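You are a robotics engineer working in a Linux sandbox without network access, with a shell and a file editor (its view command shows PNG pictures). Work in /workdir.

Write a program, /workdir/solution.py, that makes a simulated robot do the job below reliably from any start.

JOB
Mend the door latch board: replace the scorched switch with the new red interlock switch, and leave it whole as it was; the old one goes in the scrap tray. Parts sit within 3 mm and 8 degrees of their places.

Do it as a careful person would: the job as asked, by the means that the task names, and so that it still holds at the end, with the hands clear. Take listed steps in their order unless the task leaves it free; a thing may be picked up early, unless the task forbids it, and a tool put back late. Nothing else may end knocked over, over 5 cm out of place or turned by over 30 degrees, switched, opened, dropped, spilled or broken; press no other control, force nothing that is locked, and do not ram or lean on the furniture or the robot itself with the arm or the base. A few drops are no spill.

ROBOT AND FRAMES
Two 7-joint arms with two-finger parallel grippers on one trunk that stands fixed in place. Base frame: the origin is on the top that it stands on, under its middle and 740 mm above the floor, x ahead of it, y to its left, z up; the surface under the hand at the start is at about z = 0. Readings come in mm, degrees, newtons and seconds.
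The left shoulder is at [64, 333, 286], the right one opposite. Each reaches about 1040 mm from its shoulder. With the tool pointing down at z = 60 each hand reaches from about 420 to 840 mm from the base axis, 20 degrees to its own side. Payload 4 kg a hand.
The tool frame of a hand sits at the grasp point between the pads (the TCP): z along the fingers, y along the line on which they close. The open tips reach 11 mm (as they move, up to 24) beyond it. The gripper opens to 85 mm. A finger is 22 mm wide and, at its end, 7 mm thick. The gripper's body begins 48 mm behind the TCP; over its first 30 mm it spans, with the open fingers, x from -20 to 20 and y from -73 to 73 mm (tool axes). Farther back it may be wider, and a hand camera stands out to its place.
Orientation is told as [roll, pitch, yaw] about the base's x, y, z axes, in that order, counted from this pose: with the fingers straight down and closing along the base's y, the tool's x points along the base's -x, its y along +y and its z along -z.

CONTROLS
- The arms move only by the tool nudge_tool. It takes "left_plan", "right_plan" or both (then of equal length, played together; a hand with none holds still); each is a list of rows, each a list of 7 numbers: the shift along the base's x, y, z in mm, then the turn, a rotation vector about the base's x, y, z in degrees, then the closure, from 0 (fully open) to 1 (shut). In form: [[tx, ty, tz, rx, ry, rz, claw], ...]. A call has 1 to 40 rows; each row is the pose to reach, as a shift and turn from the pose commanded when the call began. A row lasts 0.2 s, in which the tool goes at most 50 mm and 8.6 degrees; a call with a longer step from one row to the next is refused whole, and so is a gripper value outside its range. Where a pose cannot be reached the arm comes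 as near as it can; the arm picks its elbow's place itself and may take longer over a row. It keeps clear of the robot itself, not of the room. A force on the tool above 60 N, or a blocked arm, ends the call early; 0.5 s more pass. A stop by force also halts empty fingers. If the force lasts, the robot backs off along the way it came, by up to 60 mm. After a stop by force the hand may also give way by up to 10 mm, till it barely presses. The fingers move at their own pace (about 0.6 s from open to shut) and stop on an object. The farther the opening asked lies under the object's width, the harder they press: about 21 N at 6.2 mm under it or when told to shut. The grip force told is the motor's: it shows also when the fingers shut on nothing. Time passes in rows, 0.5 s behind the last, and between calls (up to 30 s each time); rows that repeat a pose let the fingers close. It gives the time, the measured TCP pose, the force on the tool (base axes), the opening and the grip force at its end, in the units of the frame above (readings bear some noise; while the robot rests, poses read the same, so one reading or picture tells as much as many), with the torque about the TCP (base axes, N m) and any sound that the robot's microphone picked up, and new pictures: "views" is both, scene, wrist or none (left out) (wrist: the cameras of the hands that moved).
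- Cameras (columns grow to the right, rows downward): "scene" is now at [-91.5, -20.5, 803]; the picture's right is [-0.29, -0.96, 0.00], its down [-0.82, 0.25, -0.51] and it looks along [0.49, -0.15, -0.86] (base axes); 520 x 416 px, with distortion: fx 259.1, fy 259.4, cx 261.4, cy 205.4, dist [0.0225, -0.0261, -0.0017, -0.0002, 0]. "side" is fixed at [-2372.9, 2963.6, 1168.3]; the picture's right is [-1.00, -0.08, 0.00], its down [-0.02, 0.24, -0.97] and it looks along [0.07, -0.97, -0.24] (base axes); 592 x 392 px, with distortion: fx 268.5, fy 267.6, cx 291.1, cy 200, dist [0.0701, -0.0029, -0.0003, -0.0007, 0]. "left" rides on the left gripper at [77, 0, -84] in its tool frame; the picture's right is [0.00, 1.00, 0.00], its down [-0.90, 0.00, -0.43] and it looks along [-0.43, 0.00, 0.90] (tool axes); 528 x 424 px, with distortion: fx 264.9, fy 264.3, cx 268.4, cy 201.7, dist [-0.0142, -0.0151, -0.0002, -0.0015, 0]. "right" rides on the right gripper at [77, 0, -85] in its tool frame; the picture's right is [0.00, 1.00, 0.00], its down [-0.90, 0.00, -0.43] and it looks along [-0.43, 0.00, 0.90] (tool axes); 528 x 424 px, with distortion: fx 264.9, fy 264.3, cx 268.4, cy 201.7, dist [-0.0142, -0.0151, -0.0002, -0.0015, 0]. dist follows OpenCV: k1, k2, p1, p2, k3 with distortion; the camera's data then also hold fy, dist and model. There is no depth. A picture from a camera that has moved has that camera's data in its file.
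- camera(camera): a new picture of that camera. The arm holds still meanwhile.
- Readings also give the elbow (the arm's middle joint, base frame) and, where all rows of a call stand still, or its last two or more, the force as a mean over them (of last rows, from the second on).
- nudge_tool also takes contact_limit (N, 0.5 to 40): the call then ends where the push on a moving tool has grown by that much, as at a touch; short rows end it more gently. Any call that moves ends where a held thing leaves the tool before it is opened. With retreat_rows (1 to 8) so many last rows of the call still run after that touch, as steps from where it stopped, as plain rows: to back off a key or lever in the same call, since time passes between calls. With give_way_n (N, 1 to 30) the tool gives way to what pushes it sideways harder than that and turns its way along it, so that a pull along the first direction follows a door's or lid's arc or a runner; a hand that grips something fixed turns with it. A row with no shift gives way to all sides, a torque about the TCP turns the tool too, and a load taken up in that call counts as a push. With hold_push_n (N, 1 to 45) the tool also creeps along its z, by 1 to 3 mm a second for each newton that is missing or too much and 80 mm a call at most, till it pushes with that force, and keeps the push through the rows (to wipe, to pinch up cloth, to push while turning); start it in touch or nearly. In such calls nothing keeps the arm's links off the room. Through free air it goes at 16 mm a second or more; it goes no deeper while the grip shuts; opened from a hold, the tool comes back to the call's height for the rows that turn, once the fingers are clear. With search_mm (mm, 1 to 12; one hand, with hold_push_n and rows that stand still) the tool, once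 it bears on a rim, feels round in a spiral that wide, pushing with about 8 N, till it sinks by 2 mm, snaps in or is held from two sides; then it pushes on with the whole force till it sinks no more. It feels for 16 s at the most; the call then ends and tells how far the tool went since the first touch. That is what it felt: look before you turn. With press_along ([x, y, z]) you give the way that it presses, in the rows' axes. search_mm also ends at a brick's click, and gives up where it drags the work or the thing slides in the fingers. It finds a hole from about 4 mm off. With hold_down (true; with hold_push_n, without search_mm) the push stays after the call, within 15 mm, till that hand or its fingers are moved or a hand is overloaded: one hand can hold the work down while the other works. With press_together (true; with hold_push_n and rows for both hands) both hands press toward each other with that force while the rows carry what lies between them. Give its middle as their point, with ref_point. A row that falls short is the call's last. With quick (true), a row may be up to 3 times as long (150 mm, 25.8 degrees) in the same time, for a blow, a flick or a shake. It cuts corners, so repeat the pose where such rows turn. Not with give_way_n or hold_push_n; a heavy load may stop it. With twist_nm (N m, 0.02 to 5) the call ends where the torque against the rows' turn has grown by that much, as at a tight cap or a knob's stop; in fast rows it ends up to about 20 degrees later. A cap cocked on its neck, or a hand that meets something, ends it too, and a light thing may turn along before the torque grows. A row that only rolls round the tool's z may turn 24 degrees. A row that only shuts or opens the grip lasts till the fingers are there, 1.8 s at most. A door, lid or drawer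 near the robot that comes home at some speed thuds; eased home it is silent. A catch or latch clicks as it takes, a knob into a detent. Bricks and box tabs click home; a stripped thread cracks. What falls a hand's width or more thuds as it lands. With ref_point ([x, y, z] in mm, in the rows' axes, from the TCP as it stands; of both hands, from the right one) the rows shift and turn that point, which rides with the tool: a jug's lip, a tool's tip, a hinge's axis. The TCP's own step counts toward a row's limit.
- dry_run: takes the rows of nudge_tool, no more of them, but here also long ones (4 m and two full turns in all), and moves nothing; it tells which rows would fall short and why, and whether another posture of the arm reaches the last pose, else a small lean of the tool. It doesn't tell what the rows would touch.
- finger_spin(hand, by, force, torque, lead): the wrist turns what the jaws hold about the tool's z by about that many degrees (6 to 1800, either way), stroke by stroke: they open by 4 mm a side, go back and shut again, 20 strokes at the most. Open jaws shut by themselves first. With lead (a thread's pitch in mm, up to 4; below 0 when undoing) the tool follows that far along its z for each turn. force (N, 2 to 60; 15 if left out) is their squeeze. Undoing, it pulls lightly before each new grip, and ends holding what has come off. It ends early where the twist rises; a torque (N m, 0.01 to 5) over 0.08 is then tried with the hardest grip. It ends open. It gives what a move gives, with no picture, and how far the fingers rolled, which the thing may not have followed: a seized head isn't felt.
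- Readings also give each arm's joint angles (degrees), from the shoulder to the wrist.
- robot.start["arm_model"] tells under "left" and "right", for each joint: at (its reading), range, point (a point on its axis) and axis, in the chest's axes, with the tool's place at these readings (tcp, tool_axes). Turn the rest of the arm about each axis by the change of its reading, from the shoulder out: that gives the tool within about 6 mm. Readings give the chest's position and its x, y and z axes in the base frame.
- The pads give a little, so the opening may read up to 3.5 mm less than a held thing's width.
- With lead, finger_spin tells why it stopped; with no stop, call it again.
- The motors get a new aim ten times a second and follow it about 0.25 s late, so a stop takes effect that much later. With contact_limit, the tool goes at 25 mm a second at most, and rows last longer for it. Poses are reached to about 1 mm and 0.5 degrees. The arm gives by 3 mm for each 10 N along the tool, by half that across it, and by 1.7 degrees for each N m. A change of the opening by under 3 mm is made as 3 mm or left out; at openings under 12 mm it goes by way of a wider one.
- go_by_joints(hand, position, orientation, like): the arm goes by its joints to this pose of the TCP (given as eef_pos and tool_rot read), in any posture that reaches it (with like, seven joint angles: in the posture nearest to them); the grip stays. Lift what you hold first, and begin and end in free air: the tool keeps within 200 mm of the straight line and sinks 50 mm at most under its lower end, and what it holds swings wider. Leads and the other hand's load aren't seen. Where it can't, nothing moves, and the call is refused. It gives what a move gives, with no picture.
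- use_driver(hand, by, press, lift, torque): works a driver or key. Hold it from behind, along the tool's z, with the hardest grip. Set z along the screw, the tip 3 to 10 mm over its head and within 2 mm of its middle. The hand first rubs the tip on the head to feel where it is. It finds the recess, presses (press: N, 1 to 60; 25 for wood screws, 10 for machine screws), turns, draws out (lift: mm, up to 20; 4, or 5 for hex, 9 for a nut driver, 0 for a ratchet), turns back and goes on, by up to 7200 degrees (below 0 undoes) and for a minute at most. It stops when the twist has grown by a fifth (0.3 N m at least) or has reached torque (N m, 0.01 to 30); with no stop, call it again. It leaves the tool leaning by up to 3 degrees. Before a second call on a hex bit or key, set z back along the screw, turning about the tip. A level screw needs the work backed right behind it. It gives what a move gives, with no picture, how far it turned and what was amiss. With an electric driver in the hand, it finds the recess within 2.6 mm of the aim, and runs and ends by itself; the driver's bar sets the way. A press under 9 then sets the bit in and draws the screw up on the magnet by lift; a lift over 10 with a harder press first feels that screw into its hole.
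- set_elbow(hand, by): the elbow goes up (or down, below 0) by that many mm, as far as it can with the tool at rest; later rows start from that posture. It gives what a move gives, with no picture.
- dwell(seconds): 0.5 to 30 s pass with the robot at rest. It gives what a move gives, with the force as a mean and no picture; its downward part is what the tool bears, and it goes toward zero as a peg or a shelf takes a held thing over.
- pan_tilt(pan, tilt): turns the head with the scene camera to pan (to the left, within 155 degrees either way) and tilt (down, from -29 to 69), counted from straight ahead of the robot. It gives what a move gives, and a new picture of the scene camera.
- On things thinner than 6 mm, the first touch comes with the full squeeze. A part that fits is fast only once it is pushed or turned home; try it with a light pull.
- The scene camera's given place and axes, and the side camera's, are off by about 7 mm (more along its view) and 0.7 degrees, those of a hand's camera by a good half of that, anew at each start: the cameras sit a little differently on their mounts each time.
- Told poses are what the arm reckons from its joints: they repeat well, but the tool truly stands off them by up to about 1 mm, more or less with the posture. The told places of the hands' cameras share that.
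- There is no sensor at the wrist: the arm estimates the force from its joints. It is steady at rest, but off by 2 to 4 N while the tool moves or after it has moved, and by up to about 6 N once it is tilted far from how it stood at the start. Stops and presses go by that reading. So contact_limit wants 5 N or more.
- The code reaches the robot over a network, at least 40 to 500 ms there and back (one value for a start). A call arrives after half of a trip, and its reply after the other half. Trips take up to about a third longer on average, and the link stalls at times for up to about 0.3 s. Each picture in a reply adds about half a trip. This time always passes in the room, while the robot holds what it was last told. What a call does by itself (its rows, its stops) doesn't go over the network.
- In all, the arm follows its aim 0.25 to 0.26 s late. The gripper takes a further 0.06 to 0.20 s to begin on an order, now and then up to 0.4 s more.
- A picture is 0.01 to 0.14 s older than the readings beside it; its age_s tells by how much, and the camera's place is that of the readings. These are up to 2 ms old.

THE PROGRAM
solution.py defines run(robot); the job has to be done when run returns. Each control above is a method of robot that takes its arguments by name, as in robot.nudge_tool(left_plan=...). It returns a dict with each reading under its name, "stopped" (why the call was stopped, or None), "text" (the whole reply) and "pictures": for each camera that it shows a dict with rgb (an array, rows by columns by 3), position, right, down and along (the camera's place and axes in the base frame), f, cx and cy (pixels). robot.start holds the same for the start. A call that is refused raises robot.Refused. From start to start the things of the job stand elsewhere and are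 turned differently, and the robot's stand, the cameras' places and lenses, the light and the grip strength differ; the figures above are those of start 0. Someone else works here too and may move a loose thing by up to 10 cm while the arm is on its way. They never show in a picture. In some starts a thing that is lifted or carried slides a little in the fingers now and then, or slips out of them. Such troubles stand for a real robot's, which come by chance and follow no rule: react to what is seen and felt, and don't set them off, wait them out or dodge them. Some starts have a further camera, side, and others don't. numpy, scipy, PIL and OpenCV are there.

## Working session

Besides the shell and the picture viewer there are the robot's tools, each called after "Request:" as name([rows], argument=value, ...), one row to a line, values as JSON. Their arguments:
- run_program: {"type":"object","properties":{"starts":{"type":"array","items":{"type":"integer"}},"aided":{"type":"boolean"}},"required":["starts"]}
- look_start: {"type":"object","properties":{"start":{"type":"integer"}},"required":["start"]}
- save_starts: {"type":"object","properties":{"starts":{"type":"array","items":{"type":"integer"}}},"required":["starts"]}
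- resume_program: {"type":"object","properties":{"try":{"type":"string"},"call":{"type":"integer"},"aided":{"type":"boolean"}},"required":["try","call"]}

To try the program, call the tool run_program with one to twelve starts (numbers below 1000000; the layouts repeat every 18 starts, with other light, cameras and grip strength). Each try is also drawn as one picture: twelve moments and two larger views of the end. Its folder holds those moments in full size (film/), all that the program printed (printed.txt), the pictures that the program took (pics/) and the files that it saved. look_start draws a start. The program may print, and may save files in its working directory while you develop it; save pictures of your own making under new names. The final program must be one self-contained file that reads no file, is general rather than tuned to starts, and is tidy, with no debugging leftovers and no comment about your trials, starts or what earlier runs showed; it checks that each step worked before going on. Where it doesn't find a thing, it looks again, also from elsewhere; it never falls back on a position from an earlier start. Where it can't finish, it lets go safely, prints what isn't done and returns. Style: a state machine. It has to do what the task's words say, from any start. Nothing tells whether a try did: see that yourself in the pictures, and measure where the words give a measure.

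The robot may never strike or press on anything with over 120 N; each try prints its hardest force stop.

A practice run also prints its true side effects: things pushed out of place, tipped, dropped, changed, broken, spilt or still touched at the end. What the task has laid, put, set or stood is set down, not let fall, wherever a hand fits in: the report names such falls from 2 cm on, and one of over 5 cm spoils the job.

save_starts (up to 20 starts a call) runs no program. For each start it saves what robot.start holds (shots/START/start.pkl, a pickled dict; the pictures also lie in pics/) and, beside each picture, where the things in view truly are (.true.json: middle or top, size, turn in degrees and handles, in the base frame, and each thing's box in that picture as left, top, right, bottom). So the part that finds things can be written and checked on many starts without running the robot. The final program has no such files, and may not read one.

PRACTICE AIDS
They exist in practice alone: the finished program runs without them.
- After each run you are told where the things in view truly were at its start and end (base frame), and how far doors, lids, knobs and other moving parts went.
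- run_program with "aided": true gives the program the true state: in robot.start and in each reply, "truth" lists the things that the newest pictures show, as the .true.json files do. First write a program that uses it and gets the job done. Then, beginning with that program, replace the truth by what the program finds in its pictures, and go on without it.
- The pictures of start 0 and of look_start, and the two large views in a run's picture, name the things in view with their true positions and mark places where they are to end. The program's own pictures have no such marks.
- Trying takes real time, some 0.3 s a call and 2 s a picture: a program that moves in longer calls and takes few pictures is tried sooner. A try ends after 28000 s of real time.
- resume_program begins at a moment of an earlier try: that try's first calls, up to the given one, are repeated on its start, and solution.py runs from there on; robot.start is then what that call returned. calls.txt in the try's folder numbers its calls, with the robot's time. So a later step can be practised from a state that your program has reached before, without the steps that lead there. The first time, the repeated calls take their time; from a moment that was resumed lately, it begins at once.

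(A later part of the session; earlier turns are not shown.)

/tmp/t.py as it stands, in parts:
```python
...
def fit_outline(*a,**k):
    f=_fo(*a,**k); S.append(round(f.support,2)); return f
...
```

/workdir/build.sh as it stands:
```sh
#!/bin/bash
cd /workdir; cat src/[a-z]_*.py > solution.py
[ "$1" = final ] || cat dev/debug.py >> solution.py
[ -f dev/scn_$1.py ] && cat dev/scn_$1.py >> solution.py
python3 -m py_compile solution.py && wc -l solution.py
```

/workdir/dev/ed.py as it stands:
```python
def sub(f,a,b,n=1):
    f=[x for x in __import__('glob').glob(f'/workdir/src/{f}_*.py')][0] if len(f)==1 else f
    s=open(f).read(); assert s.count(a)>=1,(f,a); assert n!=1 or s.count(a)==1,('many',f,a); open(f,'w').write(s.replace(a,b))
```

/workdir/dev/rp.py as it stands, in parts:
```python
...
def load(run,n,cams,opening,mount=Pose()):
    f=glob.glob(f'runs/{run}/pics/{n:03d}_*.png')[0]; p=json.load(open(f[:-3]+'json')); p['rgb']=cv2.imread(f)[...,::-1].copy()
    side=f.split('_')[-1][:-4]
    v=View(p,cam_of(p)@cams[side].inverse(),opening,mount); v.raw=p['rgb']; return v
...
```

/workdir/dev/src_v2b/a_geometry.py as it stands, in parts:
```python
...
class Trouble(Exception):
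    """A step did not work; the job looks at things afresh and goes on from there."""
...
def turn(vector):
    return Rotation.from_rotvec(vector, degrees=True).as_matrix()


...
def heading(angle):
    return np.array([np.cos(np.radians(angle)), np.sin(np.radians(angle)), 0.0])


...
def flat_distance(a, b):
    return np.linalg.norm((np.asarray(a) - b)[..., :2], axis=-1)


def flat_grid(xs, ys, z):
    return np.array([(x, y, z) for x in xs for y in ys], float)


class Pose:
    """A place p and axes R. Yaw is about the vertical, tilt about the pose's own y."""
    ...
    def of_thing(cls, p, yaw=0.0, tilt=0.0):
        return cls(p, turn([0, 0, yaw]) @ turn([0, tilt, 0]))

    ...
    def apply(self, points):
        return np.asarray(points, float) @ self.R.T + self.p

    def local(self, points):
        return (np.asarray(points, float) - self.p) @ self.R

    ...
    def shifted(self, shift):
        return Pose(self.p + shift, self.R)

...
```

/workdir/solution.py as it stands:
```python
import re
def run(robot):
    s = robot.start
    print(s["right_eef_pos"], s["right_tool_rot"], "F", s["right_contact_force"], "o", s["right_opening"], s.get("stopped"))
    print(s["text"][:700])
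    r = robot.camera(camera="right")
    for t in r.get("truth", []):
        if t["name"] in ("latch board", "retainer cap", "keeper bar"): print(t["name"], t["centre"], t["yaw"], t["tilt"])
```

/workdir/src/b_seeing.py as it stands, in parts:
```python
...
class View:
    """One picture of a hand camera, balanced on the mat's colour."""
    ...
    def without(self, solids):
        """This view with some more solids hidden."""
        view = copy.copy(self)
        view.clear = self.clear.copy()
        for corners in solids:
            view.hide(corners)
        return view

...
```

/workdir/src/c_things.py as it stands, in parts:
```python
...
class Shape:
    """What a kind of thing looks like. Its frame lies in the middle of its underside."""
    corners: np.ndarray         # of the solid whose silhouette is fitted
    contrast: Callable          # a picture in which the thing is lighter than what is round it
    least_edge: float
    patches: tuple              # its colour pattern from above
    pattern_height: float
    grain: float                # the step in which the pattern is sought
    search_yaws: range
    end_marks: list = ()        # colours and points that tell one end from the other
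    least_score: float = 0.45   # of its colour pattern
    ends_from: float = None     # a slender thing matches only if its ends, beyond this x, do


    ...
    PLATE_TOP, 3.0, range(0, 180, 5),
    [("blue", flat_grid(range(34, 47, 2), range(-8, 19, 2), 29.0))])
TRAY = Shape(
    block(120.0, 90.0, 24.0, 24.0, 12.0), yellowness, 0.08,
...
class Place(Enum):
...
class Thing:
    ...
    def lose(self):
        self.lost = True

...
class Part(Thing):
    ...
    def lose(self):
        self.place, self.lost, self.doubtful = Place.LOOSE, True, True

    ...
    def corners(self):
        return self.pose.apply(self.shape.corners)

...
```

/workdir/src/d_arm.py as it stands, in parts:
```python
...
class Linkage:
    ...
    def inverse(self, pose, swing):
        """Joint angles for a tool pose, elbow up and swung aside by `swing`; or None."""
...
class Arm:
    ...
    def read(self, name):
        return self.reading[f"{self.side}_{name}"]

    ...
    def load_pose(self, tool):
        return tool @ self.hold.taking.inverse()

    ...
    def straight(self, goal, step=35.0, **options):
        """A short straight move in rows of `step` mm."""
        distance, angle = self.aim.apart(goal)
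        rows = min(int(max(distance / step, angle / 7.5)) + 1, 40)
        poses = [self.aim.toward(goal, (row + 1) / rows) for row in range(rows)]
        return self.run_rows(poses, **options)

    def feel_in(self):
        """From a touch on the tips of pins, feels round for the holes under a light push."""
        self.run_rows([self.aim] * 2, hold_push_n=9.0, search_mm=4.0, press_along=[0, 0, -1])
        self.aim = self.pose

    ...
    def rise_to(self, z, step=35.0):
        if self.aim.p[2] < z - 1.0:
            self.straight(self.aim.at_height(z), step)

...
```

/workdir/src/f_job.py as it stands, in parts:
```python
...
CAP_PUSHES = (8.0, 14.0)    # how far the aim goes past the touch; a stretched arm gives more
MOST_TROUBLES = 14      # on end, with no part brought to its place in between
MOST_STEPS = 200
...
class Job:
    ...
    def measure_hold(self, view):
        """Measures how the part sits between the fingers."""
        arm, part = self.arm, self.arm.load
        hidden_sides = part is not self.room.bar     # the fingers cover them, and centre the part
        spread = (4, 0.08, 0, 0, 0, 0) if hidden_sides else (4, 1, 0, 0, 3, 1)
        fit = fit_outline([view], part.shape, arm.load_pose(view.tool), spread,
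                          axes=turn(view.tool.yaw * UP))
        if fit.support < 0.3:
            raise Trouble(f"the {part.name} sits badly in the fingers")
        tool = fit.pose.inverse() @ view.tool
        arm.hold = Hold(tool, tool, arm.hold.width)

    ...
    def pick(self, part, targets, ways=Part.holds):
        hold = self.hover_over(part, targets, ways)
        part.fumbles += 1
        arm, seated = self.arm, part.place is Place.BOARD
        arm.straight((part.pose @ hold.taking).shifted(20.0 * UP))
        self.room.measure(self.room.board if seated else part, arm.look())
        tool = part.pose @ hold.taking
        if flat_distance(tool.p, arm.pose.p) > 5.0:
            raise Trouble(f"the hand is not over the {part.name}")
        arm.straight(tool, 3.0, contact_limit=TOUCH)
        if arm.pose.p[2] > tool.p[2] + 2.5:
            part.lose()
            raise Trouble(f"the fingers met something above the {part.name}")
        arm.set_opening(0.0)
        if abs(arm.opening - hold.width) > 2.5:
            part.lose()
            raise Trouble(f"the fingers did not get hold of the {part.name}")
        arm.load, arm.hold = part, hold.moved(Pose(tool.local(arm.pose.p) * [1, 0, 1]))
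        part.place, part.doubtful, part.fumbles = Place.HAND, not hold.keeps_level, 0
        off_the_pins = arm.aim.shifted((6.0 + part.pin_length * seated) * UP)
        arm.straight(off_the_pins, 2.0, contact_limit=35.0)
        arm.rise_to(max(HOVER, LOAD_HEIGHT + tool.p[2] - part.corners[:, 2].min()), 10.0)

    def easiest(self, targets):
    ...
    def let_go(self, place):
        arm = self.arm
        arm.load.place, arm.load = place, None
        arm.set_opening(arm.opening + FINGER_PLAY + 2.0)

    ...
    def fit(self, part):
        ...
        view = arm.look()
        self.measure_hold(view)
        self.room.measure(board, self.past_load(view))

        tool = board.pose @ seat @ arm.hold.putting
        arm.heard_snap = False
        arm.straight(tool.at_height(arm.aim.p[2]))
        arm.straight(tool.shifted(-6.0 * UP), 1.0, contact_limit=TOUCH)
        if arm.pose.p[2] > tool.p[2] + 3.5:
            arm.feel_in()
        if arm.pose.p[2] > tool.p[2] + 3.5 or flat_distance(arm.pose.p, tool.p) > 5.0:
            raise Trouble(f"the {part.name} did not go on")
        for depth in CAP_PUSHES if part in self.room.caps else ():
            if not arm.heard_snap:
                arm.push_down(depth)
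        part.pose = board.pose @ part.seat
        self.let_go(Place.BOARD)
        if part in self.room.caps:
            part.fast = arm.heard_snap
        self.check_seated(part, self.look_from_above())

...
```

```bash
cd /workdir && cat src/d_arm.py
```

```text
# ------------------------------------------------------------------------------- arms

SIDES = ("left", "right")
UPPER_ARM, FOREARM, HAND = 420.8, 314.3, 309.5
COLUMN_RADIUS = 58.0
HAND_BALLS = np.array([     # the hand's envelope in its tool frame: x, y, z, radius
    [0, 0, -310, 50], [0, 0, -260, 50], [0, 0, -210, 50], [0, 0, -165, 50], [0, 0, -120, 48],
    [0, 0, -75, 42], [0, 35, -45, 27], [0, -35, -45, 27], [67, 0, -90, 30]], float)
FINGER_BALLS = np.array([[0, 15, 3, 20], [0, -15, 3, 20]], float)
MAST_BALLS = np.array([[0, 0, 25, 52], [0, 0, 75, 40], [5, 0, 120, 42], [-55, 0, 125, 45],
                       [-91, -10, 800, 75]]
                      + [[-10 - 0.1 * z, 0, z, 28] for z in range(160, 760, 40)], float)
HIGH = 400.0                # a TCP height that clears everything on the table
TOUCH, FIRM = 7.0, 24.0     # N
STEEP = 30.0                # beyond this tilt the arm, left to itself, swings its elbow wide
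LEAN_HEIGHT = 150.0         # where the hand leans into and out of a steep tilt
INWARD = 35.0               # an arm folds and unfolds turned this far toward the middle
FOLDED = (-25.0, 40.0, 20.0)        # shoulder, elbow and wrist angles
HALF_FOLDED = (-12.0, 62.0, 58.0)
UNFOLDED = (0.0, 85.0, 95.0)


def gap_between(balls, others):
    distance = np.linalg.norm(balls[:, None, :3] - others[None, :, :3], axis=2)
    return (distance - balls[:, None, 3] - others[None, :, 3]).min()


def is_steep(tool):
    return abs(tool.tilt) > STEEP


def levelled(tool):
    return Pose.of_tool(tool.p, tool.yaw) if is_steep(tool) else tool


def balls_along(start, end, radius, count):
    return np.c_[np.linspace(start, end, count), np.full(count, float(radius))]


class Linkage:
    """The kinematics of one arm."""

    def __init__(self, start, side):
        model = start["arm_model"][side]
        chest = Pose(start["chest position"], np.array(start["chest axes"]).T)
        self.at = np.array(model["at"])
        self.limits = np.array(model["range"])
        self.points = chest.apply(model["point"])
        self.axes = np.array(model["axis"]) @ chest.R.T
        self.axes /= np.linalg.norm(self.axes, axis=1, keepdims=True)
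        tool_axes = Rotation.from_matrix(np.array(model["tool_axes"]).T).as_matrix()
        self.tool = chest @ Pose(model["tcp"], tool_axes)
        self.shoulder = np.r_[self.points[0, :2], self.points[1, 2]]
        self.foot = self.shoulder * [1, 1, 0]
        self.sense = np.sign(self.axes[0, 2])       # the two arms count their turns mirrored

    def forward(self, joints):
        """The tool's pose, and each joint's point and axis."""
        turns = turn(self.axes * (np.asarray(joints) - self.at)[:, None])
        link, points, axes = Pose(), [], []
        for point, axis, rotation in zip(self.points, self.axes, turns):
            points.append(link.apply(point))
            axes.append(link.R @ axis)
            link = link @ Pose(point - rotation @ point, rotation)
        return link @ self.tool, np.array(points), np.array(axes)

    def upright(self, azimuth, bends, roll=0.0):
        """The posture that lies in the vertical plane at this azimuth."""
        shoulder, elbow, wrist = bends
        return np.array([azimuth * self.sense, shoulder, 0, elbow, 0, wrist, roll * self.sense])

    def inverse(self, pose, swing):
        """Joint angles for a tool pose, elbow up and swung aside by `swing`; or None."""
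        span = pose.apply([0, 0, -HAND]) - self.shoulder
        length = np.linalg.norm(span)
        cosine = (length ** 2 - UPPER_ARM ** 2 - FOREARM ** 2) / (2 * UPPER_ARM * FOREARM)
        if not -0.85 < cosine < 1.0:
            return None
        elbow = np.arccos(cosine)
        shoulder = (np.arccos(span[2] / length)
                    - np.arctan2(FOREARM * np.sin(elbow), UPPER_ARM + FOREARM * cosine))
        bends = np.degrees([shoulder, elbow, np.pi - shoulder - elbow])
        joints = self.upright(bearing(span), bends, wrap(pose.yaw - bearing(span) - 180.0))
        for _ in range(20):
            joints[2] += np.clip(swing - joints[2], -12.5, 12.5)
            tool, points, axes = self.forward(joints)
            error = np.r_[pose.p - tool.p, 300 * np.radians(turn_vector(pose.R @ tool.R.T))]
            if np.abs(error).max() < 1.0 and joints[2] == swing:
                return wrap(joints)
            jacobian = np.vstack([np.cross(axes, tool.p - points).T, 300 * axes.T])
            jacobian[:, 2] = 0.0
            step = np.degrees(np.linalg.solve(jacobian.T @ jacobian + 30 * np.eye(7),
                                              jacobian.T @ error))
            joints += step / max(1.0, np.abs(step).max() / 25.0)
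        return None

    def column_balls(self):
        return balls_along(self.foot, self.shoulder, COLUMN_RADIUS, 7)

    def link_balls(self, joints):
        points = self.forward(joints)[1]
        return np.vstack([balls_along(self.shoulder, points[3], 55, 9),
                          balls_along(points[3], points[5], 48, 7)])


class Arm:
    """One arm: finds postures and ways that keep clear, and moves along them."""

    def __init__(self, robot, side, room):
        self.robot, self.side, self.room = robot, side, room
        self.reading = dict(robot.start)
        self.linkage = Linkage(robot.start, side)
        self.inward = -INWARD * np.sign(self.linkage.shoulder[1])
        other = Linkage(robot.start, "right" if side == "left" else "left")
        self.fixed_balls = np.vstack([MAST_BALLS, other.column_balls(),
                                      other.link_balls(other.upright(-self.inward, FOLDED))])
        self.aim = self.pose            # the commanded pose, as far as it is known
        self.goal = self.pose           # where it last set out for
        self.claw = 0.0
        self.load = None                # the part in the fingers
        self.hold = None
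        self.heard_snap = False
        self.folded = False
        self.mount = Pose()             # how the camera sits off its told place
        self.calibrated = False

    # readings

    def read(self, name):
        return self.reading[f"{self.side}_{name}"]

    @property
    def pose(self):
        rotation = Rotation.from_euler("xyz", self.read("tool_rot"), degrees=True)
        return Pose(self.read("eef_pos"), rotation.as_matrix() @ FINGERS_DOWN)

    @property
    def joints(self):
        return np.array(self.read("joint angles"))

    @property
    def roll(self):
        return self.joints[6] * self.linkage.sense

    @property
    def opening(self):
        return self.read("opening")

    def load_pose(self, tool):
        return tool @ self.hold.taking.inverse()

    def look(self):
        picture = self.robot.camera(camera=self.side)["pictures"][self.side]
        return View(picture, self.pose, self.opening, self.mount)

    # planning

    def hand_clearance(self, pose):
        balls = np.vstack([HAND_BALLS, FINGER_BALLS])
        if self.load:
            ends = self.load.shape.corners[self.load.shape.corners[:, 0].argsort()[[0, -1]]]
            balls = np.vstack([balls, balls_along(*self.hold.taking.local(ends), 10, 5)])
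        balls = np.c_[pose.apply(balls[:, :3]), balls[:, 3]]
        return min(gap_between(balls, self.fixed_balls),
                   gap_between(balls, self.linkage.column_balls()),
                   self.room.leaflet_gap(balls))

    def posture(self, pose):
        """The strain of the easiest posture for a pose, and its joints; (inf, None) if none."""
        best = (np.inf, None)
        hand_gap = self.hand_clearance(pose)
        if hand_gap < 3:
            return best
        for swing in (0.0,) if is_steep(pose) else (0.0, 25.0, -25.0, 50.0, -50.0):
            if best[0] < abs(swing) / 50.0 + 0.3:
                break
            joints = self.linkage.inverse(pose, swing)
            if joints is None:
                continue
            lowest, highest = self.linkage.limits.T
            slack = np.minimum(joints - lowest, highest - joints)
            gap = min(hand_gap, gap_between(self.linkage.link_balls(joints), self.fixed_balls))
            if gap < 3 or np.any(slack < [10, 10, 10, 2, 10, 5, 15]) or joints[3] < 14:
                continue
            strain = (abs(swing) / 50.0 + max(0, 35 - gap) / 10.0 + max(0, 55 - slack[6]) / 20.0
                      + max(0, joints[3] - 136) / 3.0 + max(0, 35 - joints[3]) / 10.0
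                      + max(0, 18 - abs(joints[5])) / 9.0)
            if strain < best[0]:
                best = (strain, joints)
        return best

    def polar(self, pose, roll_near):
        """A pose as azimuth and radius from the shoulder, height, wrist roll and tilt."""
        offset = pose.p - self.linkage.shoulder
        roll = roll_near + wrap(pose.yaw - bearing(offset) - 180.0 - roll_near)
        return np.array([bearing(offset), np.hypot(*offset[:2]), pose.p[2], roll, pose.tilt])

    def from_polar(self, polar):
        azimuth, radius, z, roll, tilt = polar
        p = self.linkage.foot + radius * heading(azimuth) + z * UP
        return Pose.of_tool(p, roll + azimuth + 180.0, tilt)

    def sweep(self, start, end):
        """The poses of a move that is straight in polar terms, one to a row."""
        change = np.abs(end - start)
        length = np.linalg.norm([np.radians(change[0]) * max(start[1], end[1]), *change[1:3]])
        angle = np.hypot(end[0] + end[3] - start[0] - start[3], change[4])
        rows = int(max(length / 40.0, angle / 7.5)) + 1
        return [self.from_polar(polar) for polar in np.linspace(start, end, rows + 1)[1:]]

    def route(self, start, end):
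        """The poses of a way that keeps the hand clear, going round by one point if it must."""
        ends = min(self.hand_clearance(self.from_polar(polar)) for polar in (start, end))
        wanted = min(15.0, ends - 3.0)
        azimuths = np.add.outer(np.linspace(start[0], end[0], 3), [-12, 0, 12]).ravel()
        heights = max(start[2], end[2]) + np.array([0, 120, 240])
        rolls = np.linspace(start[3], end[3], 3)
        detours = [np.array(via) for via in itertools.product(
            azimuths, range(270, 600, 80), heights, rolls, end[4:])]
        weights = np.array([7.0, 1.0, 1.0, 1.0, 1.0])
        detours.sort(key=lambda via: np.linalg.norm((via - start) * weights)
                     + np.linalg.norm((via - end) * weights))
        for via in [None] + detours:
            if via is None:
                poses = self.sweep(start, end)
            elif self.posture(self.from_polar(via))[1] is not None:
                poses = self.sweep(start, via) + self.sweep(via, end)
            else:
                continue
            if all(self.hand_clearance(pose) >= wanted for pose in poses):
                return poses
        raise OutOfReach(f"the {self.side} hand finds no clear way")

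    # moving

    def run_rows(self, poses, **options):
        rows = [[*(pose.p - self.aim.p), *turn_vector(pose.R @ self.aim.R.T), self.claw]
                for pose in poses]
        reply = self.robot.nudge_tool(**{f"{self.side}_plan": np.array(rows).tolist()}, **options)
        self.reading.update(reply)
        self.heard_snap |= "snap" in reply["text"]
        self.aim = self.pose if reply["stopped"] else poses[-1]
        if not options and self.is_at(self.aim):
            self.aim = self.aim.toward(self.pose, 0.3)      # evens out the scatter of single moves
        self.check_load()
        if reply["stopped"] and not options:
            raise Trouble(f"the {self.side} arm met something on its way")
        return reply

    def check_load(self):
        if self.load and self.opening < 5.0:
            part, self.load = self.load, None
            part.pose = self.load_pose(self.pose)
            part.lose()
            raise Trouble(f"the {part.name} slipped out of the fingers")

    def is_at(self, pose):
        return self.pose.is_near(pose, 4.0, 2.0)

    def straight(self, goal, step=35.0, **options):
        """A short straight move in rows of `step` mm."""
        distance, angle = self.aim.apart(goal)
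        rows = min(int(max(distance / step, angle / 7.5)) + 1, 40)
        poses = [self.aim.toward(goal, (row + 1) / rows) for row in range(rows)]
        return self.run_rows(poses, **options)

    def feel_in(self):
        """From a touch on the tips of pins, feels round for the holes under a light push."""
        self.run_rows([self.aim] * 2, hold_push_n=9.0, search_mm=4.0, press_along=[0, 0, -1])
        self.aim = self.pose

    def push_down(self, depth):
        """Pushes down by `depth`, or till the push is firm, and eases off; tells if it was firm."""
        start = self.aim
        reply = self.straight(start.shifted(-depth * UP), 0.5, contact_limit=FIRM)
        self.straight(start.at_height(self.pose.p[2]), contact_limit=40.0)
        return bool(reply["stopped"])

    def rise_to(self, z, step=35.0):
        if self.aim.p[2] < z - 1.0:
            self.straight(self.aim.at_height(z), step)

    def by_joints(self, joints, pose=None):
        pose = pose or self.linkage.forward(joints)[0]
        orientation = Rotation.from_matrix(pose.R @ FINGERS_DOWN).as_euler("xyz", degrees=True)
        try:
            reply = self.robot.go_by_joints(hand=self.side, position=pose.p.tolist(),
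                                            orientation=orientation.tolist(), like=joints.tolist())
        except self.robot.Refused as refusal:
            raise OutOfReach(f"the {self.side} arm cannot go to {pose.p.round()}") from refusal
        self.reading.update(reply)
        self.aim = self.pose
        self.check_load()
        if reply["stopped"]:
            raise Trouble(f"the {self.side} arm met something on its way")

    def joints_for(self, pose):
        joints = self.posture(pose)[1]
        if joints is None:
            raise OutOfReach(f"the {self.side} hand cannot reach {pose.p.round()}")
        return joints

    def lean_to(self, pose):
        """Leans the hand over a pose by the joints, so that the elbow stays up."""
        self.rise_to(LEAN_HEIGHT, 10.0)
        self.goal = pose.at_height(self.aim.p[2])
        self.by_joints(self.joints_for(self.goal), self.goal)

    def travel(self, goal):
        """Goes through free air to a pose, and ends in about the posture planned for it."""
        if is_steep(self.aim):
            self.lean_to(levelled(self.aim))
        self.goal = goal
        joints = self.joints_for(goal)
        start = self.polar(self.aim, self.roll)
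        if not self.aim.is_near(self.from_polar(start), 1.0, 1.0):
            self.straight(self.from_polar(start))
        poses = self.route(start, self.polar(goal, joints[6] * self.linkage.sense))
        for begin in range(0, len(poses), 20):
            leg = poses[begin:begin + 20]
            self.run_rows(leg)
            if not self.is_at(leg[-1]):         # the arm's own choice of posture got stuck
                self.by_joints(self.joints_for(leg[-1]), leg[-1])
        elbow = self.linkage.forward(joints)[1][3]
        if (np.linalg.norm(self.read("elbow") - elbow) > 110
                or abs(self.joints[6] - joints[6]) > 40):
            with contextlib.suppress(OutOfReach):
                self.by_joints(joints, goal)

    def look_from(self, poses):
        """Yields a view from each pose, or from as near to it as the hand gets."""
        for pose in poses:
            with contextlib.suppress(OutOfReach):
                self.travel(pose)
            yield self.look()

    def viewpoints(self, point, z, ahead, count, sway=0.0):
        """Up to `count` poses, turned well apart, from which the camera sees a point."""
        offset = point - self.linkage.shoulder
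        azimuth = bearing(offset)
        radius = np.clip(np.hypot(*offset[:2]), 270.0, 700.0 - 0.4 * z)
        centre = self.from_polar([azimuth, radius, z, 0.0, 0.0]).p
        rolls = np.linspace(-135.0, 135.0, 10) * (-1 if self.roll > 0 else 1)
        choices = []
        for roll in rolls:
            turned = Pose.of_thing(centre, azimuth + 180.0 + roll)
            poses = [Pose.of_tool(turned.apply([ahead, y, 0]), turned.yaw) for y in (-sway, sway)]
            poses = [pose for pose in poses if self.posture(pose)[0] < 3.0]
            if poses:
                choices.append(poses)
        if not choices:
            return []
        picks = np.unique(np.linspace(0, len(choices) - 1, count).round().astype(int))
        return [choices[pick][-(order % 2)] for order, pick in enumerate(picks)]

    def set_opening(self, width):
        claw = float(np.clip(1.0 - width / FULL_OPENING, 0.0, 1.0))
        if claw != self.claw:
            self.claw = claw
            self.run_rows([self.aim] * 4)

    def fold(self):
        """Lifts the hand clear and folds the arm up over its base."""
        if self.folded:
            return
        azimuth = self.polar(self.pose, 0.0)[0]
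        if azimuth / self.inward > 1.0:
            azimuth = self.inward
        self.travel(self.from_polar([azimuth, 310.0, HIGH, np.clip(self.roll, -90, 90), 0.0]))
        self.by_joints(self.linkage.upright(azimuth, HALF_FOLDED, self.roll))
        self.by_joints(self.linkage.upright(self.inward, FOLDED, self.roll))
        self.folded = True

    def unfold(self):
        if self.folded:
            for bends in (HALF_FOLDED, UNFOLDED):
                self.by_joints(self.linkage.upright(self.inward, bends, self.roll))
            self.folded = False
```

```bash
cd /workdir && cat src/e_room.py; cat dev/debug.py; cat dev/t24.py; cat dev/rp.py
```

```text
# ------------------------------------------------------------------------------- room

MATCHED = 0.5           # the least support of an outline
WELL_MATCHED = 0.7      # the same, for one on which a camera is calibrated
STILL_THERE = 0.38      # the same, for an outline that lies just where it was expected
SCRAPPED = 0.4          # the least score of the scorched switch's pattern within the tray
SEARCH_RADIUS = 140.0   # how far from its last place a thing is sought at first
MAT_STEP, MAT_RADIUS = 5.0, 800.0
FINGER_ROOM = 38.0      # free mat kept round a part that is laid down
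HAND_ROOM = 170.0       # wished for between it and anything tall, in case it gets moved


class Room:
    """What is known of the table and the things on it."""

    def __init__(self, feet):
        self.feet = feet        # where the mast and the arms stand
        self.leaflet = Thing("leaflet", LEAFLET, [(0, 100, 420, 200, 265)])
        self.board = Thing("latch board", BOARD, BOARD_BOXES)
        self.tray = Thing("scrap tray", TRAY, TRAY_BOXES)
        self.caps = [Cap(-68.0), Cap(68.0)]
        self.bar = Bar()
        self.old = Switch("scorched switch", SCORCHED, Place.BOARD)
        self.new = Switch("red interlock switch", SWITCH, Place.LOOSE)
        self.kept = [*self.caps, self.bar, self.new]
        self.parts = [*self.kept, self.old]
        self.mat_points = grid_points((0.0, 0.0), MAT_RADIUS, MAT_STEP, 0.0)
        self.mat = np.zeros(self.mat_points.shape[:2], bool)        # where bare mat was seen

    def lost(self):
        return [thing for thing in (self.leaflet, self.board, self.tray, *self.parts) if thing.lost]

    def doubtful(self):
        return [part for part in self.parts if part.doubtful]

    def astray(self):
        """The loose parts that cannot be fitted from the way they lie."""
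        return [part for part in self.kept if part.place is Place.LOOSE
                and not (part.upright and part.pose.p[2] <= TRAY_FLOOR)]

    def low_things(self, but=None):
        parts = [part for part in self.parts if part.place is not Place.HAND and part is not but]
        return [thing for thing in (self.board, self.tray, *parts) if thing.pose is not None]

    def gap(self, points, but=None):
        """How far each point is from the table and the low things on it."""
        gaps = [thing.gap(points) for thing in self.low_things(but)]
        return np.min([points[..., 2], *gaps], axis=0)

    def tall_gap(self, points):
        """How far each point on the table is from the leaflet, the mast and the arms' bases."""
        gaps = [flat_distance(points, foot) - COLUMN_RADIUS for foot in self.feet]
        return np.min([self.leaflet.gap(points), *gaps], axis=0)

    def leaflet_gap(self, balls):
        """How far these balls keep from the leaflet's slopes."""
        if self.leaflet.pose is None:
            return np.inf
        x, y, z = self.leaflet.pose.local(balls[:, :3]).T
        foot, ridge, back = LEAFLET.corners[:3, 1:]
        front_gap = (z * ridge[0] - y * ridge[1]) / np.linalg.norm(ridge - foot)
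        back_gap = (z * (back - ridge)[0] + (y - back[0]) * ridge[1]) / np.linalg.norm(ridge - back)
        across = np.maximum.reduce([front_gap, back_gap, z - ridge[1], np.zeros_like(z)])
        along = np.maximum(np.abs(x) - self.leaflet.halves[0, 0], 0.0)
        return (np.hypot(across, along) - balls[:, 3]).min() - 6.0

    # the mat

    def map_mat(self, views):
        for view in views:
            self.mat |= view.votes("green", view.project(self.mat_points)) > 0.9

    def on_map(self, values, points):
        return sample(values.astype(np.float32), (points[..., :2] + MAT_RADIUS) / MAT_STEP)

    def on_table(self, points):
        seen = np.argwhere(self.mat)[:, ::-1].astype(np.int32)
        table = cv2.fillConvexPoly(np.zeros(self.mat.shape, np.uint8), cv2.convexHull(seen), 1)
        return self.on_map(table, points) > 0.5

    def free_room(self, points):
        """How far the bare mat reaches round each point."""
        room = cv2.distanceTransform(self.mat.astype(np.uint8), cv2.DIST_L2, 5) * MAT_STEP
        return np.min([self.on_map(room, points)]
                      + [thing.gap(points) for thing in self.low_things()], axis=0)

    def use_up(self, point):
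        """A place for laying a part down is tried only once."""
        self.mat &= flat_distance(self.mat_points, point) > 20.0

    def free_spots(self, part, near):
        """Poses in which a part can be laid on the mat, each with a cost."""
        centres = grid_points(near, 360.0, 20.0, 0.0).reshape(-1, 3)
        radius = min(part.halves.max(), 20.0)
        spots = []
        for yaw in range(0, 360, 30):
            axis = np.linspace(-1, 1, 5)[:, None] * heading(yaw) * (part.halves.max() - radius)
            room = self.free_room(centres[:, None] + axis).min(axis=1) - radius
            free = centres[room > FINGER_ROOM]
            cramp = np.maximum(HAND_ROOM - self.tall_gap(free[:, None] + axis / 2.0).min(axis=1), 0)
            costs = flat_distance(free, near) / 150.0 + cramp / 60.0
            axes = turn(yaw * UP)
            spots += [(cost, Pose(centre, axes)) for cost, centre in zip(costs, free)]
        return spots

    # finding things

    def look_alikes(self, thing):
        return [other for other in self.low_things(thing)
                if type(other) is type(thing) and other is not thing and not other.lost]

    def apart_from_others(self, view, thing):
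        """The view without the leaflet's drawings and whatever looks like this thing."""
        solids = [self.leaflet.pose.apply(LEAFLET.corners)]
        solids += [other.solid() for other in self.look_alikes(thing)]
        if thing.pose is None and not self.board.lost:
            solids.append(self.board.solid())
        if thing is self.bar:
            solids += [self.board.pose.apply(rim) for rim in BOARD_RIMS]
        return view.without(solids)

    def search(self, thing, views, centre, radius, floor=0.0):
        """Looks for a thing's colour pattern, and notes its rough pose if it is there."""
        if thing is self.leaflet:
            matches = [spot(views, LEAFLET, centre, radius)]
        elif self.leaflet.lost:
            return
        else:
            matches = [spot([self.apart_from_others(view, thing)], thing.shape, centre, radius,
                            floor, self.on_table) for view in views]
        score, pose = max(matches, key=first)
        if score > thing.shape.least_score:
            self.note(thing, pose, views)

    def note(self, thing, pose, views):
        """Takes an upright pose over, the right way round as far as the views tell."""
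        if thing in self.caps:      # a round cap shows no turn, so it keeps its last one
            pose = Pose.of_thing(pose.p, thing.pose.yaw)
        if thing.pose and thing is not self.leaflet and abs(wrap(pose.yaw - thing.pose.yaw)) > 90:
            pose = pose.turned(180.0)
        for colour, points in thing.shape.end_marks:
            this, other = (max(view.share(colour, way.apply(points)) for view in views)
                           for way in (pose, pose.turned(180.0)))
            if other > this + 0.08:
                pose = pose.turned(180.0)
        thing.pose, thing.lost = pose, False
        for part in self.parts:
            if thing is self.board and part.place is Place.BOARD:
                part.pose = pose @ part.seat

    def measure(self, thing, view):
        """Measures a thing that ought to be in view; it may have been moved a little way."""
        upright = thing not in self.parts or thing.upright
        spread = (5, 5, 0, 0, 0, 0 if thing.shape is CAP and upright else 4)
        fit = fit_outline([view], thing.shape, thing.pose, spread)
        found = fit.support > (STILL_THERE if fit.pose.is_near(thing.pose, 1.5, 1.5) else MATCHED)
        if not found and upright:
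            self.search(thing, [view], thing.pose.p, SEARCH_RADIUS, thing.pose.p[2])
            fit = fit_outline([view], thing.shape, thing.pose, spread)
            found = fit.support > MATCHED
        if not found:
            thing.lose()
            raise Trouble(f"the {thing.name} is not where it was")
        if upright:
            self.note(thing, fit.pose, [view])
        else:
            thing.pose = fit.pose

    def examine(self, part, views):
        """Finds from several close views how a part lies, any way up and at any height."""
        apart = [self.apart_from_others(view, part) for view in views]
        matches = [spot(apart, part.shape, part.centre, 60.0, floor) for floor in (0, 12, 24, 36)]
        rough = max(matches, key=first)[1]
        centre = rough.p + part.shape.pattern_height * UP
        yaws = rough.yaw + np.array((0,) if part is self.bar else (0, 45, 90, 135))
        guesses = [part.posed(centre, turn(yaw * UP) @ rest) for rest in part.rests for yaw in yaws]
        fits = [fit_outline(views, part.shape, guess, (6, 6, 8, 8, 8, 20), reaches=(12, 7, 4, 2, 2))
                for guess in guesses]
        fit = max(fits, key=lambda fit: fit.support)
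        centre = fit.pose.apply(part.middle)
        if fit.support < 0.4 or any(other.gap(centre) < 0.01 for other in self.look_alikes(part)):
            part.lose()
            raise Trouble(f"the {part.name} cannot be made out")
        last_yaw = part.pose.yaw
        part.pose, part.doubtful = self.right_side_up(part, fit.pose, views), False
        self.settle(part)
        if part in self.caps and part.upright:
            part.pose = Pose.of_thing(part.pose.p, last_yaw)

    def right_side_up(self, part, pose, views):
        """Of the four poses with this silhouette, the one whose marks are seen."""
        def likelihood(way):
            seen = [view.shows_hole(way @ face, radius) for view in views
                    for face, radius in part.holes]
            seen += [view.share(colour, way.apply(points)) for view in views
                     for colour, points in part.shape.end_marks]
            return sum(seen) + 0.05 * way.R[2, 2] + 0.01 * np.trace(way.R.T @ part.pose.R)

        half_turns = [np.eye(3), *turn(180.0 * np.eye(3))]
        return max((part.posed(pose.apply(part.middle), pose.R @ half) for half in half_turns),
                   key=likelihood)

    def settle(self, part):
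        """Tells from a part's pose whether it is on its seat, in the tray or flat on a floor."""
        seat = self.board.pose @ part.seat
        if part.distance_from(seat) < 3.0 and part.turns_to_upright(part.pose.R) == 0:
            part.pose, part.place = seat, Place.BOARD
            return
        in_tray = self.tray.is_under(part.centre) and part.centre[2] < 20.0
        part.place = Place.TRAY if in_tray and part is self.old else Place.LOOSE
        levelling = Rotation.align_vectors([UP], [part.upmost_axis()])[0].as_matrix()
        level = part.posed(part.centre, levelling @ part.pose.R)
        lowest = level.apply(part.shape.corners)[:, 2].min()
        level = level.shifted((TRAY_FLOOR * in_tray - lowest) * UP)
        if part.distance_from(level) < 3.5:
            part.pose = level


# ======================= development instrumentation (not part of the final file)
import pickle as _pk, time as _tm, re as _re
np.set_printoptions(precision=2, suppress=True, linewidth=220)
_LOG = open("log.txt", "w")
_N = [0]
def _log(*a):
    print(*a, file=_LOG, flush=True)
def _ps(p):
    return None if p is None else f"{p.p.round(2)} y{wrap(p.yaw):.1f} t{p.tilt:.1f}"
def _wrap(cls, name, before=None, after=None):
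    f = getattr(cls, name)
    def g(s, *a, **k):
        if before: before(s, *a, **k)
        r = f(s, *a, **k)
        if after: after(s, r, *a, **k)
        return r
    setattr(cls, name, g)
def _look(self):
    reply = self.robot.camera(camera=self.side); picture = reply["pictures"][self.side]
    _N[0] += 1
    _TRUTH[0] = reply.get("truth")
    J = _JOB[0]
    _pk.dump(dict(pic=picture, tool=(self.pose.p, self.pose.R), opening=self.opening, mount=(self.mount.p, self.mount.R),
                  hold=(self.load.name, self.hold.taking.inverse().p, self.hold.taking.inverse().R) if self.load else None, truth=reply.get("truth"),
                  things={t.name + str(i): (t.pose.p, t.pose.R) for i, t in enumerate([J.room.leaflet, J.room.board, J.room.tray, *J.room.parts]) if t.pose}), open(f"v{_N[0]:03d}.pkl", "wb"))
    _log(f"  look v{_N[0]:03d} {self.side} {_ps(self.pose)}")
    return View(picture, self.pose, self.opening, self.mount)
Arm.look = _look
_JOB = [None]
_wrap(Job, "run", before=lambda s: _JOB.__setitem__(0, s))
for _n in "prepare search examine set_right press_cap remove_cap remove_bar scrap_old fit_switch fit_bar fit_cap inspect recover give_up withdraw".split():
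    _wrap(Job, _n, before=lambda s, _n=_n: _log(f"== {_n} t={s.arm.reading['time']} cpu={_tm.process_time():.0f}"))
_QUIET = [False]; _TRUTH = [None]
def _ex_after(s, r, part, views):
    _QUIET[0] = False
    t = [x for x in _TRUTH[0] or [] if x["name"] == part.name]
    t = min(t, key=lambda x: np.linalg.norm(part.centre - x["centre"])) if t else None
    _log(f"    EXAM v{_N[0]:03d} {part.name} c={part.centre.round(1)} up={part.pose.R[2]} {part.place.name} sup={_BEST[0]:.2f} " + (f"truth c={t['centre']} tilt={t['tilt']} err={np.linalg.norm(part.centre - t['centre']):.1f}" if t else ""))
def _ex_before(s, part, views):
    _QUIET[0] = True; _BEST[0] = 0
    _pk.dump(dict(name=part.name, index=s.parts.index(part), n=_N[0], count=len(views), places=[p.place.name for p in s.parts], truth=_TRUTH[0]), open(f"ex{_N[0]:03d}.pkl", "wb"))
_BEST = [0]
_wrap(Room, "examine", _ex_before, _ex_after)
_fo = fit_outline
def fit_outline(views, shape, pose, spread, *a, **k):
    f = _fo(views, shape, pose, spread, *a, **k)
    _BEST[0] = max(_BEST[0], f.support)
    name = [n for n in "BOARD TRAY SWITCH SCORCHED BAR CAP".split() if globals()[n] is shape]
    if _QUIET[0]: return f
    _log(f"    fit {name[0]} {_ps(f.pose)} d={(f.pose.p - pose.p).round(2)} dy={wrap(f.pose.yaw - pose.yaw):.2f} sup={f.support:.2f}" + (f" mount {f.mount.p} {turn_vector(f.mount.R)}" if len(views) > 1 else ""))
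    return f
_sp = spot
def spot(views, shape, *a, **k):
    r = _sp(views, shape, *a, **k)
    if not _QUIET[0]: _log(f"    spot {[n for n in 'LEAFLET BOARD TRAY SWITCH SCORCHED BAR CAP'.split() if globals()[n] is shape]} {r[0]:.2f} {_ps(r[1])}")
    return r
_ti = Trouble.__init__
Trouble.__init__ = lambda s, m: (_log("!! " + m + (f" (best {_BEST[0]:.2f} v{_N[0]:03d})" if _QUIET[0] else "")), _QUIET.__setitem__(0, False), _ti(s, m))[2]
class _Robot:
    def __init__(s, r): s.r, s.start, s.Refused, s.n = r, r.start, r.Refused, 0
    def __getattr__(s, name):
        def call(**k):
            s.n += 1
            try: r = getattr(s.r, name)(**k)
            except s.Refused as e:
                _log(f"  #{s.n} {name} REFUSED {e}"); raise
            if name != "camera":
                side = k.get("hand") or ("left" if "left_plan" in k else "right")
                o = {a: b for a, b in k.items() if a in ("contact_limit", "search_mm", "hold_push_n")}
                heard = _re.findall(r"heard[^\n]*", r["text"])
                rows = k.get(side + "_plan", [[0] * 7])
                _log(f"  #{s.n} {name[:5]} {side[0]} n={len(rows)} d={np.round(rows[-1][:3], 1)} {o or ''} -> {np.array(r[side + '_eef_pos'])} {np.array(r[side + '_tool_rot'])} F={np.array(r[side + '_contact_force'])} o={r[side + '_opening']} el={r[side + '_elbow'][2]:.0f} {r['stopped'] or ''} {heard or ''}")
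            return r
        return call
_run = run
def run(robot):
    _run(_Robot(robot))

exec(open('dev/rp.py').read())
import re
from multiprocessing import Pool
rx=re.compile(r"\s+fit BOARD \[(.*?)\] y(\S+) t(\S+) d=\[(.*?)\] dy=(\S+) sup=(\S+)$")
cor={'retainer cap':CAP,'keeper bar':BAR,'red interlock switch':SWITCH,'scorched switch':SWITCH}
def ends(v,pose):
    o=Outline(v,BOARD,pose,v.camera,2); m=o.points[np.abs(o.misses(pose,v.camera)-np.median(o.misses(pose,v.camera)))<0.8] if len(o.points) else o.points
    return np.sum(np.abs(m[:,0])>80),np.sum(np.abs(o.seen[:,0])>80)
B2=replace(BOARD,ends_from=80.0)
def work(d):
    out=[];v=None;st=''
    for l in open(d+'/log.txt'):
        if l.startswith('=='): st=l.split()[1]
        m=re.match(r'\s+look (v\d+)',l)
        if m: v=m[1]
        m=rx.match(l.rstrip())
        if m:
            x=pickle.load(open(f'{d}/{v}.pkl','rb')); tool=Pose(*x['tool']); w=View(x['pic'],tool,x['opening'],Pose(*x['mount']))
            if x['hold']: w=w.without([(tool@Pose(*x['hold'][1:])).apply(cor[x['hold'][0]].corners)])
            pose=Pose.of_thing(np.array(m[1].split(),float),float(m[2]))
            f=fit_outline([w],B2,pose,(5,5,0,0,0,4))
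            bad=[]
            for dx in (-12,-7,7,12):
                g=fit_outline([w],B2,pose@Pose([dx,0,0]),(5,5,0,0,0,4)); bad.append((np.linalg.norm(g.pose.p-pose.p),g.support))
            out.append((d[5:],v,st,float(m[6]),f.support,ends(w,f.pose),bad))
    return out
ds=[d for d in sorted(glob.glob('runs/0[35-6]*_start*')) if d[5:8]>='031' and glob.glob(d+'/log.txt')]
with Pool(8) as p: R=sum(p.map(work,ds),[])
pickle.dump(R,open('dev/ends.pkl','wb'))
print(len(R))
for r in sorted(R,key=lambda r:r[4])[:25]: print(r[:4],round(r[4],2),r[5])
b=np.array([x for r in R for x in r[6]]); wrong=b[b[:,0]>2]
print('stuck',len(wrong),'of',len(b),'support pct',np.percentile(wrong[:,1],[50,90,99,100]),(wrong[:,1]>.38).sum(),(wrong[:,1]>.5).sum())
import sys,json,glob,pickle,numpy as np,cv2
sys.path.insert(0,'/workdir')
src=''.join(open(f).read() for f in sorted(glob.glob('/workdir/src/[a-z]_*.py')))
exec(src)
np.set_printoptions(precision=2,suppress=True,linewidth=200)
def cam_of(p): return Pose(p['position'],Rotation.from_matrix(np.array([p['right'],p['down'],p['along']]).T).as_matrix())
def in_tool(devrun):
    out={}
    for f,l in zip(sorted(glob.glob(f'runs/{devrun}/v*.pkl')),[l for l in open(f'runs/{devrun}/log.txt') if ' look ' in l]):
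        d=pickle.load(open(f,'rb')); out.setdefault(l.split()[2],Pose(*d['tool']).inverse()@cam_of(d['pic']))
    return out
def load(run,n,cams,opening,mount=Pose()):
    f=glob.glob(f'runs/{run}/pics/{n:03d}_*.png')[0]; p=json.load(open(f[:-3]+'json')); p['rgb']=cv2.imread(f)[...,::-1].copy()
    side=f.split('_')[-1][:-4]
    v=View(p,cam_of(p)@cams[side].inverse(),opening,mount); v.raw=p['rgb']; return v
def ps(p): return f"{p.p.round(2)} y{wrap(p.yaw):.1f}"
```

```bash
cd /workdir && cat dev/ed.py && cat > dev/t25.py <<'EOF'
exec(open('dev/rp.py').read())
import re,time
from multiprocessing import Pool
rx=re.compile(r"\s+fit BOARD \[(.*?)\] y(\S+) t(\S+) d=\[(.*?)\] dy=(\S+) sup=(\S+)$")
cor={'retainer cap':CAP,'keeper bar':BAR,'red interlock switch':SWITCH,'scorched switch':SWITCH}
B2=replace(BOARD,ends_from=80.0)
OFF=list(range(-32,33,4))
def work(d):
    out=[];v=None;st='';k=0
    for l in open(d+'/log.txt'):
        if l.startswith('=='): st=l.split()[1]
        m=re.match(r'\s+look (v\d+)',l)
        if m: v=m[1]
        m=rx.match(l.rstrip())
        if m:
            k+=1
            if k%2: continue
            x=pickle.load(open(f'{d}/{v}.pkl','rb')); tool=Pose(*x['tool']); w=View(x['pic'],tool,x['opening'],Pose(*x['mount']))
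            if x['hold']: w=w.without([(tool@Pose(*x['hold'][1:])).apply(cor[x['hold'][0]].corners)])
            pose=Pose.of_thing(np.array(m[1].split(),float),float(m[2]))
            res=[]
            for dx in OFF:
                g=fit_outline([w],B2,pose@Pose([dx,0,0]),(5,5,0,0,0,4)); res.append((*pose.local(g.pose.p)[:2],g.support))
            out.append((d[5:],v,st,float(m[6]),np.array(res)))
    return out
ds=[d for d in sorted(glob.glob('runs/0[35-6]*_start*')) if d[5:8]>='031' and glob.glob(d+'/log.txt') and 'start55' not in d]
t=time.time()
with Pool(2) as p: R=sum(p.map(work,ds),[])
pickle.dump((OFF,R),open('dev/ends2.pkl','wb'))
print(len(R),time.time()-t)
EOF
python3 dev/t25.py
```

```text
def sub(f,a,b,n=1):
    f=[x for x in __import__('glob').glob(f'/workdir/src/{f}_*.py')][0] if len(f)==1 else f
    s=open(f).read(); assert s.count(a)>=1,(f,a); assert n!=1 or s.count(a)==1,('many',f,a); open(f,'w').write(s.replace(a,b))
640 230.19519686698914
```

```bash
cd /workdir && cat > dev/t26.py <<'EOF'
import pickle,numpy as np
np.set_printoptions(precision=2,suppress=True,linewidth=220)
OFF,R=pickle.load(open('dev/ends2.pkl','rb')); OFF=np.array(OFF); z=list(OFF).index(0)
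# right start: can a wrong one beat it?
marg=[]
for d,v,st,s,r in R:
    wrong=r[np.hypot(r[:,0],r[:,1])>1.5]
    marg.append((wrong[:,2].max()-r[z,2] if len(wrong) else -1,d,v,st,r[z,2]))
marg.sort(reverse=True)
for m in marg[:15]: print(m)
print('capture share by offset',dict(zip(OFF,np.mean([np.hypot(r[:,0],r[:,1])<1.0 for *_,r in R],axis=0).round(2))))
print('support at right',np.percentile([r[z,2] for *_,r in R],[0,1,5,25,50]))
for step,n in((1,3),(1,4),(2,2)):
  for thr in (0.8,0.9,1.1):
    ok=lost=wrong=0
    for d,v,st,s,r in R:
        for k in (-4,-3,-2,-1,1,2,3,4):
            i=z+k; best=r[i]
            if best[2]<thr:
                c=[r[j] for j in range(i-step*n,i+step*n+1,step) if 0<=j<len(OFF)]
                b=max(c,key=lambda x:x[2])
                if b[2]>best[2]+0.05: best=b
            e=np.hypot(*best[:2])
            if e<1.5: ok+=1
            elif best[2]<0.38: lost+=1
            else: wrong+=1
    print(step,n,thr,ok,lost,wrong)
EOF
python3 dev/t26.py
```

```text
(np.float64(-0.028368794326241176), '032_start16', 'v065', 'fit_bar', np.float64(1.0))
(np.float64(-0.02898550724637683), '032_start17', 'v055', 'fit_bar', np.float64(1.0))
(np.float64(-0.03546099290780147), '059_start82', 'v032', 'fit_bar', np.float64(1.0))
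(np.float64(-0.03546099290780147), '031_start34', 'v032', 'fit_bar', np.float64(1.0))
(np.float64(-0.0357142857142857), '031_start38', 'v036', 'fit_bar', np.float64(1.0))
(np.float64(-0.03597122302158273), '060_start5', 'v053', 'fit_bar', np.float64(1.0))
(np.float64(-0.03597122302158273), '036_start63', 'v032', 'fit_bar', np.float64(1.0))
(np.float64(-0.03597122302158273), '033_start8', 'v072', 'fit_bar', np.float64(1.0))
(np.float64(-0.04225352112676062), '063_start123', 'v050', 'fit_bar', np.float64(1.0))
(np.float64(-0.04255319148936165), '035_start45', 'v032', 'fit_bar', np.float64(1.0))
(np.float64(-0.04347826086956519), '031_start35', 'v032', 'fit_bar', np.float64(1.0))
(np.float64(-0.05035971223021585), '033_start13', 'v062', 'fit_bar', np.float64(1.0))
(np.float64(-0.05673758865248224), '036_start64', 'v033', 'fit_bar', np.float64(1.0))
(np.float64(-0.07506887052341604), '038_start15', 'v056', 'fit_cap', np.float64(0.9917355371900827))
(np.float64(-0.0774765380604796), '032_start16', 'v018', 'remove_bar', np.float64(0.948905109489051))
capture share by offset {np.int64(-32): np.float64(0.0), np.int64(-28): np.float64(0.0), np.int64(-24): np.float64(0.0), np.int64(-20): np.float64(0.0), np.int64(-16): np.float64(0.0), np.int64(-12): np.float64(0.0), np.int64(-8): np.float64(0.06), np.int64(-4): np.float64(0.98), np.int64(0): np.float64(1.0), np.int64(4): np.float64(0.98), np.int64(8): np.float64(0.07), np.int64(12): np.float64(0.0), np.int64(16): np.float64(0.0), np.int64(20): np.float64(0.0), np.int64(24): np.float64(0.0), np.int64(28): np.float64(0.0), np.int64(32): np.float64(0.0)}
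support at right [0.64 0.8  0.86 0.91 0.94]
1 3 0.8 5020 4 96
1 3 0.9 5077 4 39
1 3 1.1 5085 4 31
1 4 0.8 5043 0 77
1 4 0.9 5100 0 20
1 4 1.1 5108 0 12
2 2 0.8 5021 2 97
2 2 0.9 5077 2 41
2 2 1.1 5084 2 34
```

```bash
cd /workdir && for f in runs/0[3-6]*_start*/log.txt; do awk '/^==/{st=$2} /heard/{s=$0; sub(/.*\[.heard/,"",s); print st, s}' $f; done | sed 's/[0-9.]\+/N/g' | sort | uniq -c | sort -rn | head -20
```

```text
    134 remove_cap : pop']
    123 fit_cap : snap']
      1 set_right : thud']
      1 press_cap : snap']
```

```bash
cd /workdir && cat > /tmp/e.py <<'EOF'
exec(open('dev/ed.py').read())
sub('c','''    ends_from: float = None     # a slender thing matches only if its ends, beyond this x, do
''','''    ends_from: float = None     # a long thing matches only if its ends, beyond this x, do
    slides: tuple = ()          # its outline is also tried from this far along its length
''')
sub('c','''    [("blue", flat_grid(range(34, 47, 2), range(-8, 19, 2), 29.0))])
''','''    [("blue", flat_grid(range(34, 47, 2), range(-8, 19, 2), 29.0))],
    ends_from=80.0, slides=(8, -8, 16, -16, 24, -24))
''')
sub('e','''        fit = fit_outline([view], thing.shape, thing.pose, spread)
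        found = fit.support > (STILL_THERE''','''        fit = fit_outline([view], thing.shape, thing.pose, spread)
        for slide in thing.shape.slides:
            other = fit_outline([view], thing.shape, thing.pose @ Pose([slide, 0, 0]), spread)
            if other.support > fit.support + 0.05:
                fit = other
        found = fit.support > (STILL_THERE''')
sub('f','''        fit = fit_outline([view], part.shape, arm.load_pose(view.tool), spread,
                          axes=turn(view.tool.yaw * UP))
        if fit.support < 0.3:
            raise Trouble(f"the {part.name} sits badly in the fingers")
        tool = fit.pose.inverse() @ view.tool
''','''        expected, ahead = arm.load_pose(view.tool), heading(view.tool.yaw)
        fit = fit_outline([view], part.shape, expected, spread, axes=turn(view.tool.yaw * UP))
        if fit.support < 0.3:
            raise Trouble(f"the {part.name} sits badly in the fingers")
        nearer = (expected.p - fit.pose.p) @ ahead - 1.0
        if hidden_sides and nearer > 0.0:       # that is how a part looks that has slid down
            sight = fit.pose.apply(part.middle) - view.camera.p
            fit.pose = fit.pose.shifted(sight * nearer / (sight @ ahead))
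        tool = fit.pose.inverse() @ view.tool
''')
sub('f','''        off_the_pins = arm.aim.shifted((6.0 + part.pin_length * seated) * UP)
        arm.straight(off_the_pins, 2.0, contact_limit=35.0)
        arm.rise_to(max(HOVER, LOAD_HEIGHT + tool.p[2] - part.corners[:, 2].min()), 10.0)
''','''        self.ease_up(6.0 + part.pin_length * seated)
        arm.rise_to(max(HOVER, LOAD_HEIGHT + tool.p[2] - part.corners[:, 2].min()), 10.0)

    def ease_up(self, height):
        """Lifts the load a little way, and leaves it where it was if more comes up with it."""
        arm, part, start = self.arm, self.arm.load, self.arm.aim
        arm.straight(start.shifted(height * UP), 2.0, contact_limit=35.0)
        if arm.read("contact_force")[2] < -HEAVY:
            arm.straight(start, 2.0, contact_limit=FIRM)
            part.pose = arm.load_pose(arm.pose)
            self.let_go(Place.LOOSE)
            part.lose()
            raise Trouble(f"the {part.name} does not come free")
''')
sub('f','''        if arm.pose.p[2] > tool.p[2] + 3.5:
            arm.feel_in()
        if arm.pose.p[2] > tool.p[2] + 3.5 or flat_distance(arm.pose.p, tool.p) > 5.0:
            raise Trouble(f"the {part.name} did not go on")
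''','''        home = max(tool.p[2], arm.pose.p[2] - part.pin_length) + min(part.pin_length / 2.0, 6.0)
        if arm.pose.p[2] > home:
            arm.feel_in()
        if not arm.heard_snap and (arm.pose.p[2] > home or flat_distance(arm.pose.p, tool.p) > 6.5):
            self.ease_up(6.0)
            raise Trouble(f"the {part.name} did not go on")
''')
sub('f','''MOST_TROUBLES = 14 ''','''HEAVY = 7.5             # N; far more than any of the parts weighs
MOST_TROUBLES = 14 ''')
EOF
python3 /tmp/e.py && ./build.sh && awk 'length>100' src/*.py
```

```text
1959 solution.py
```

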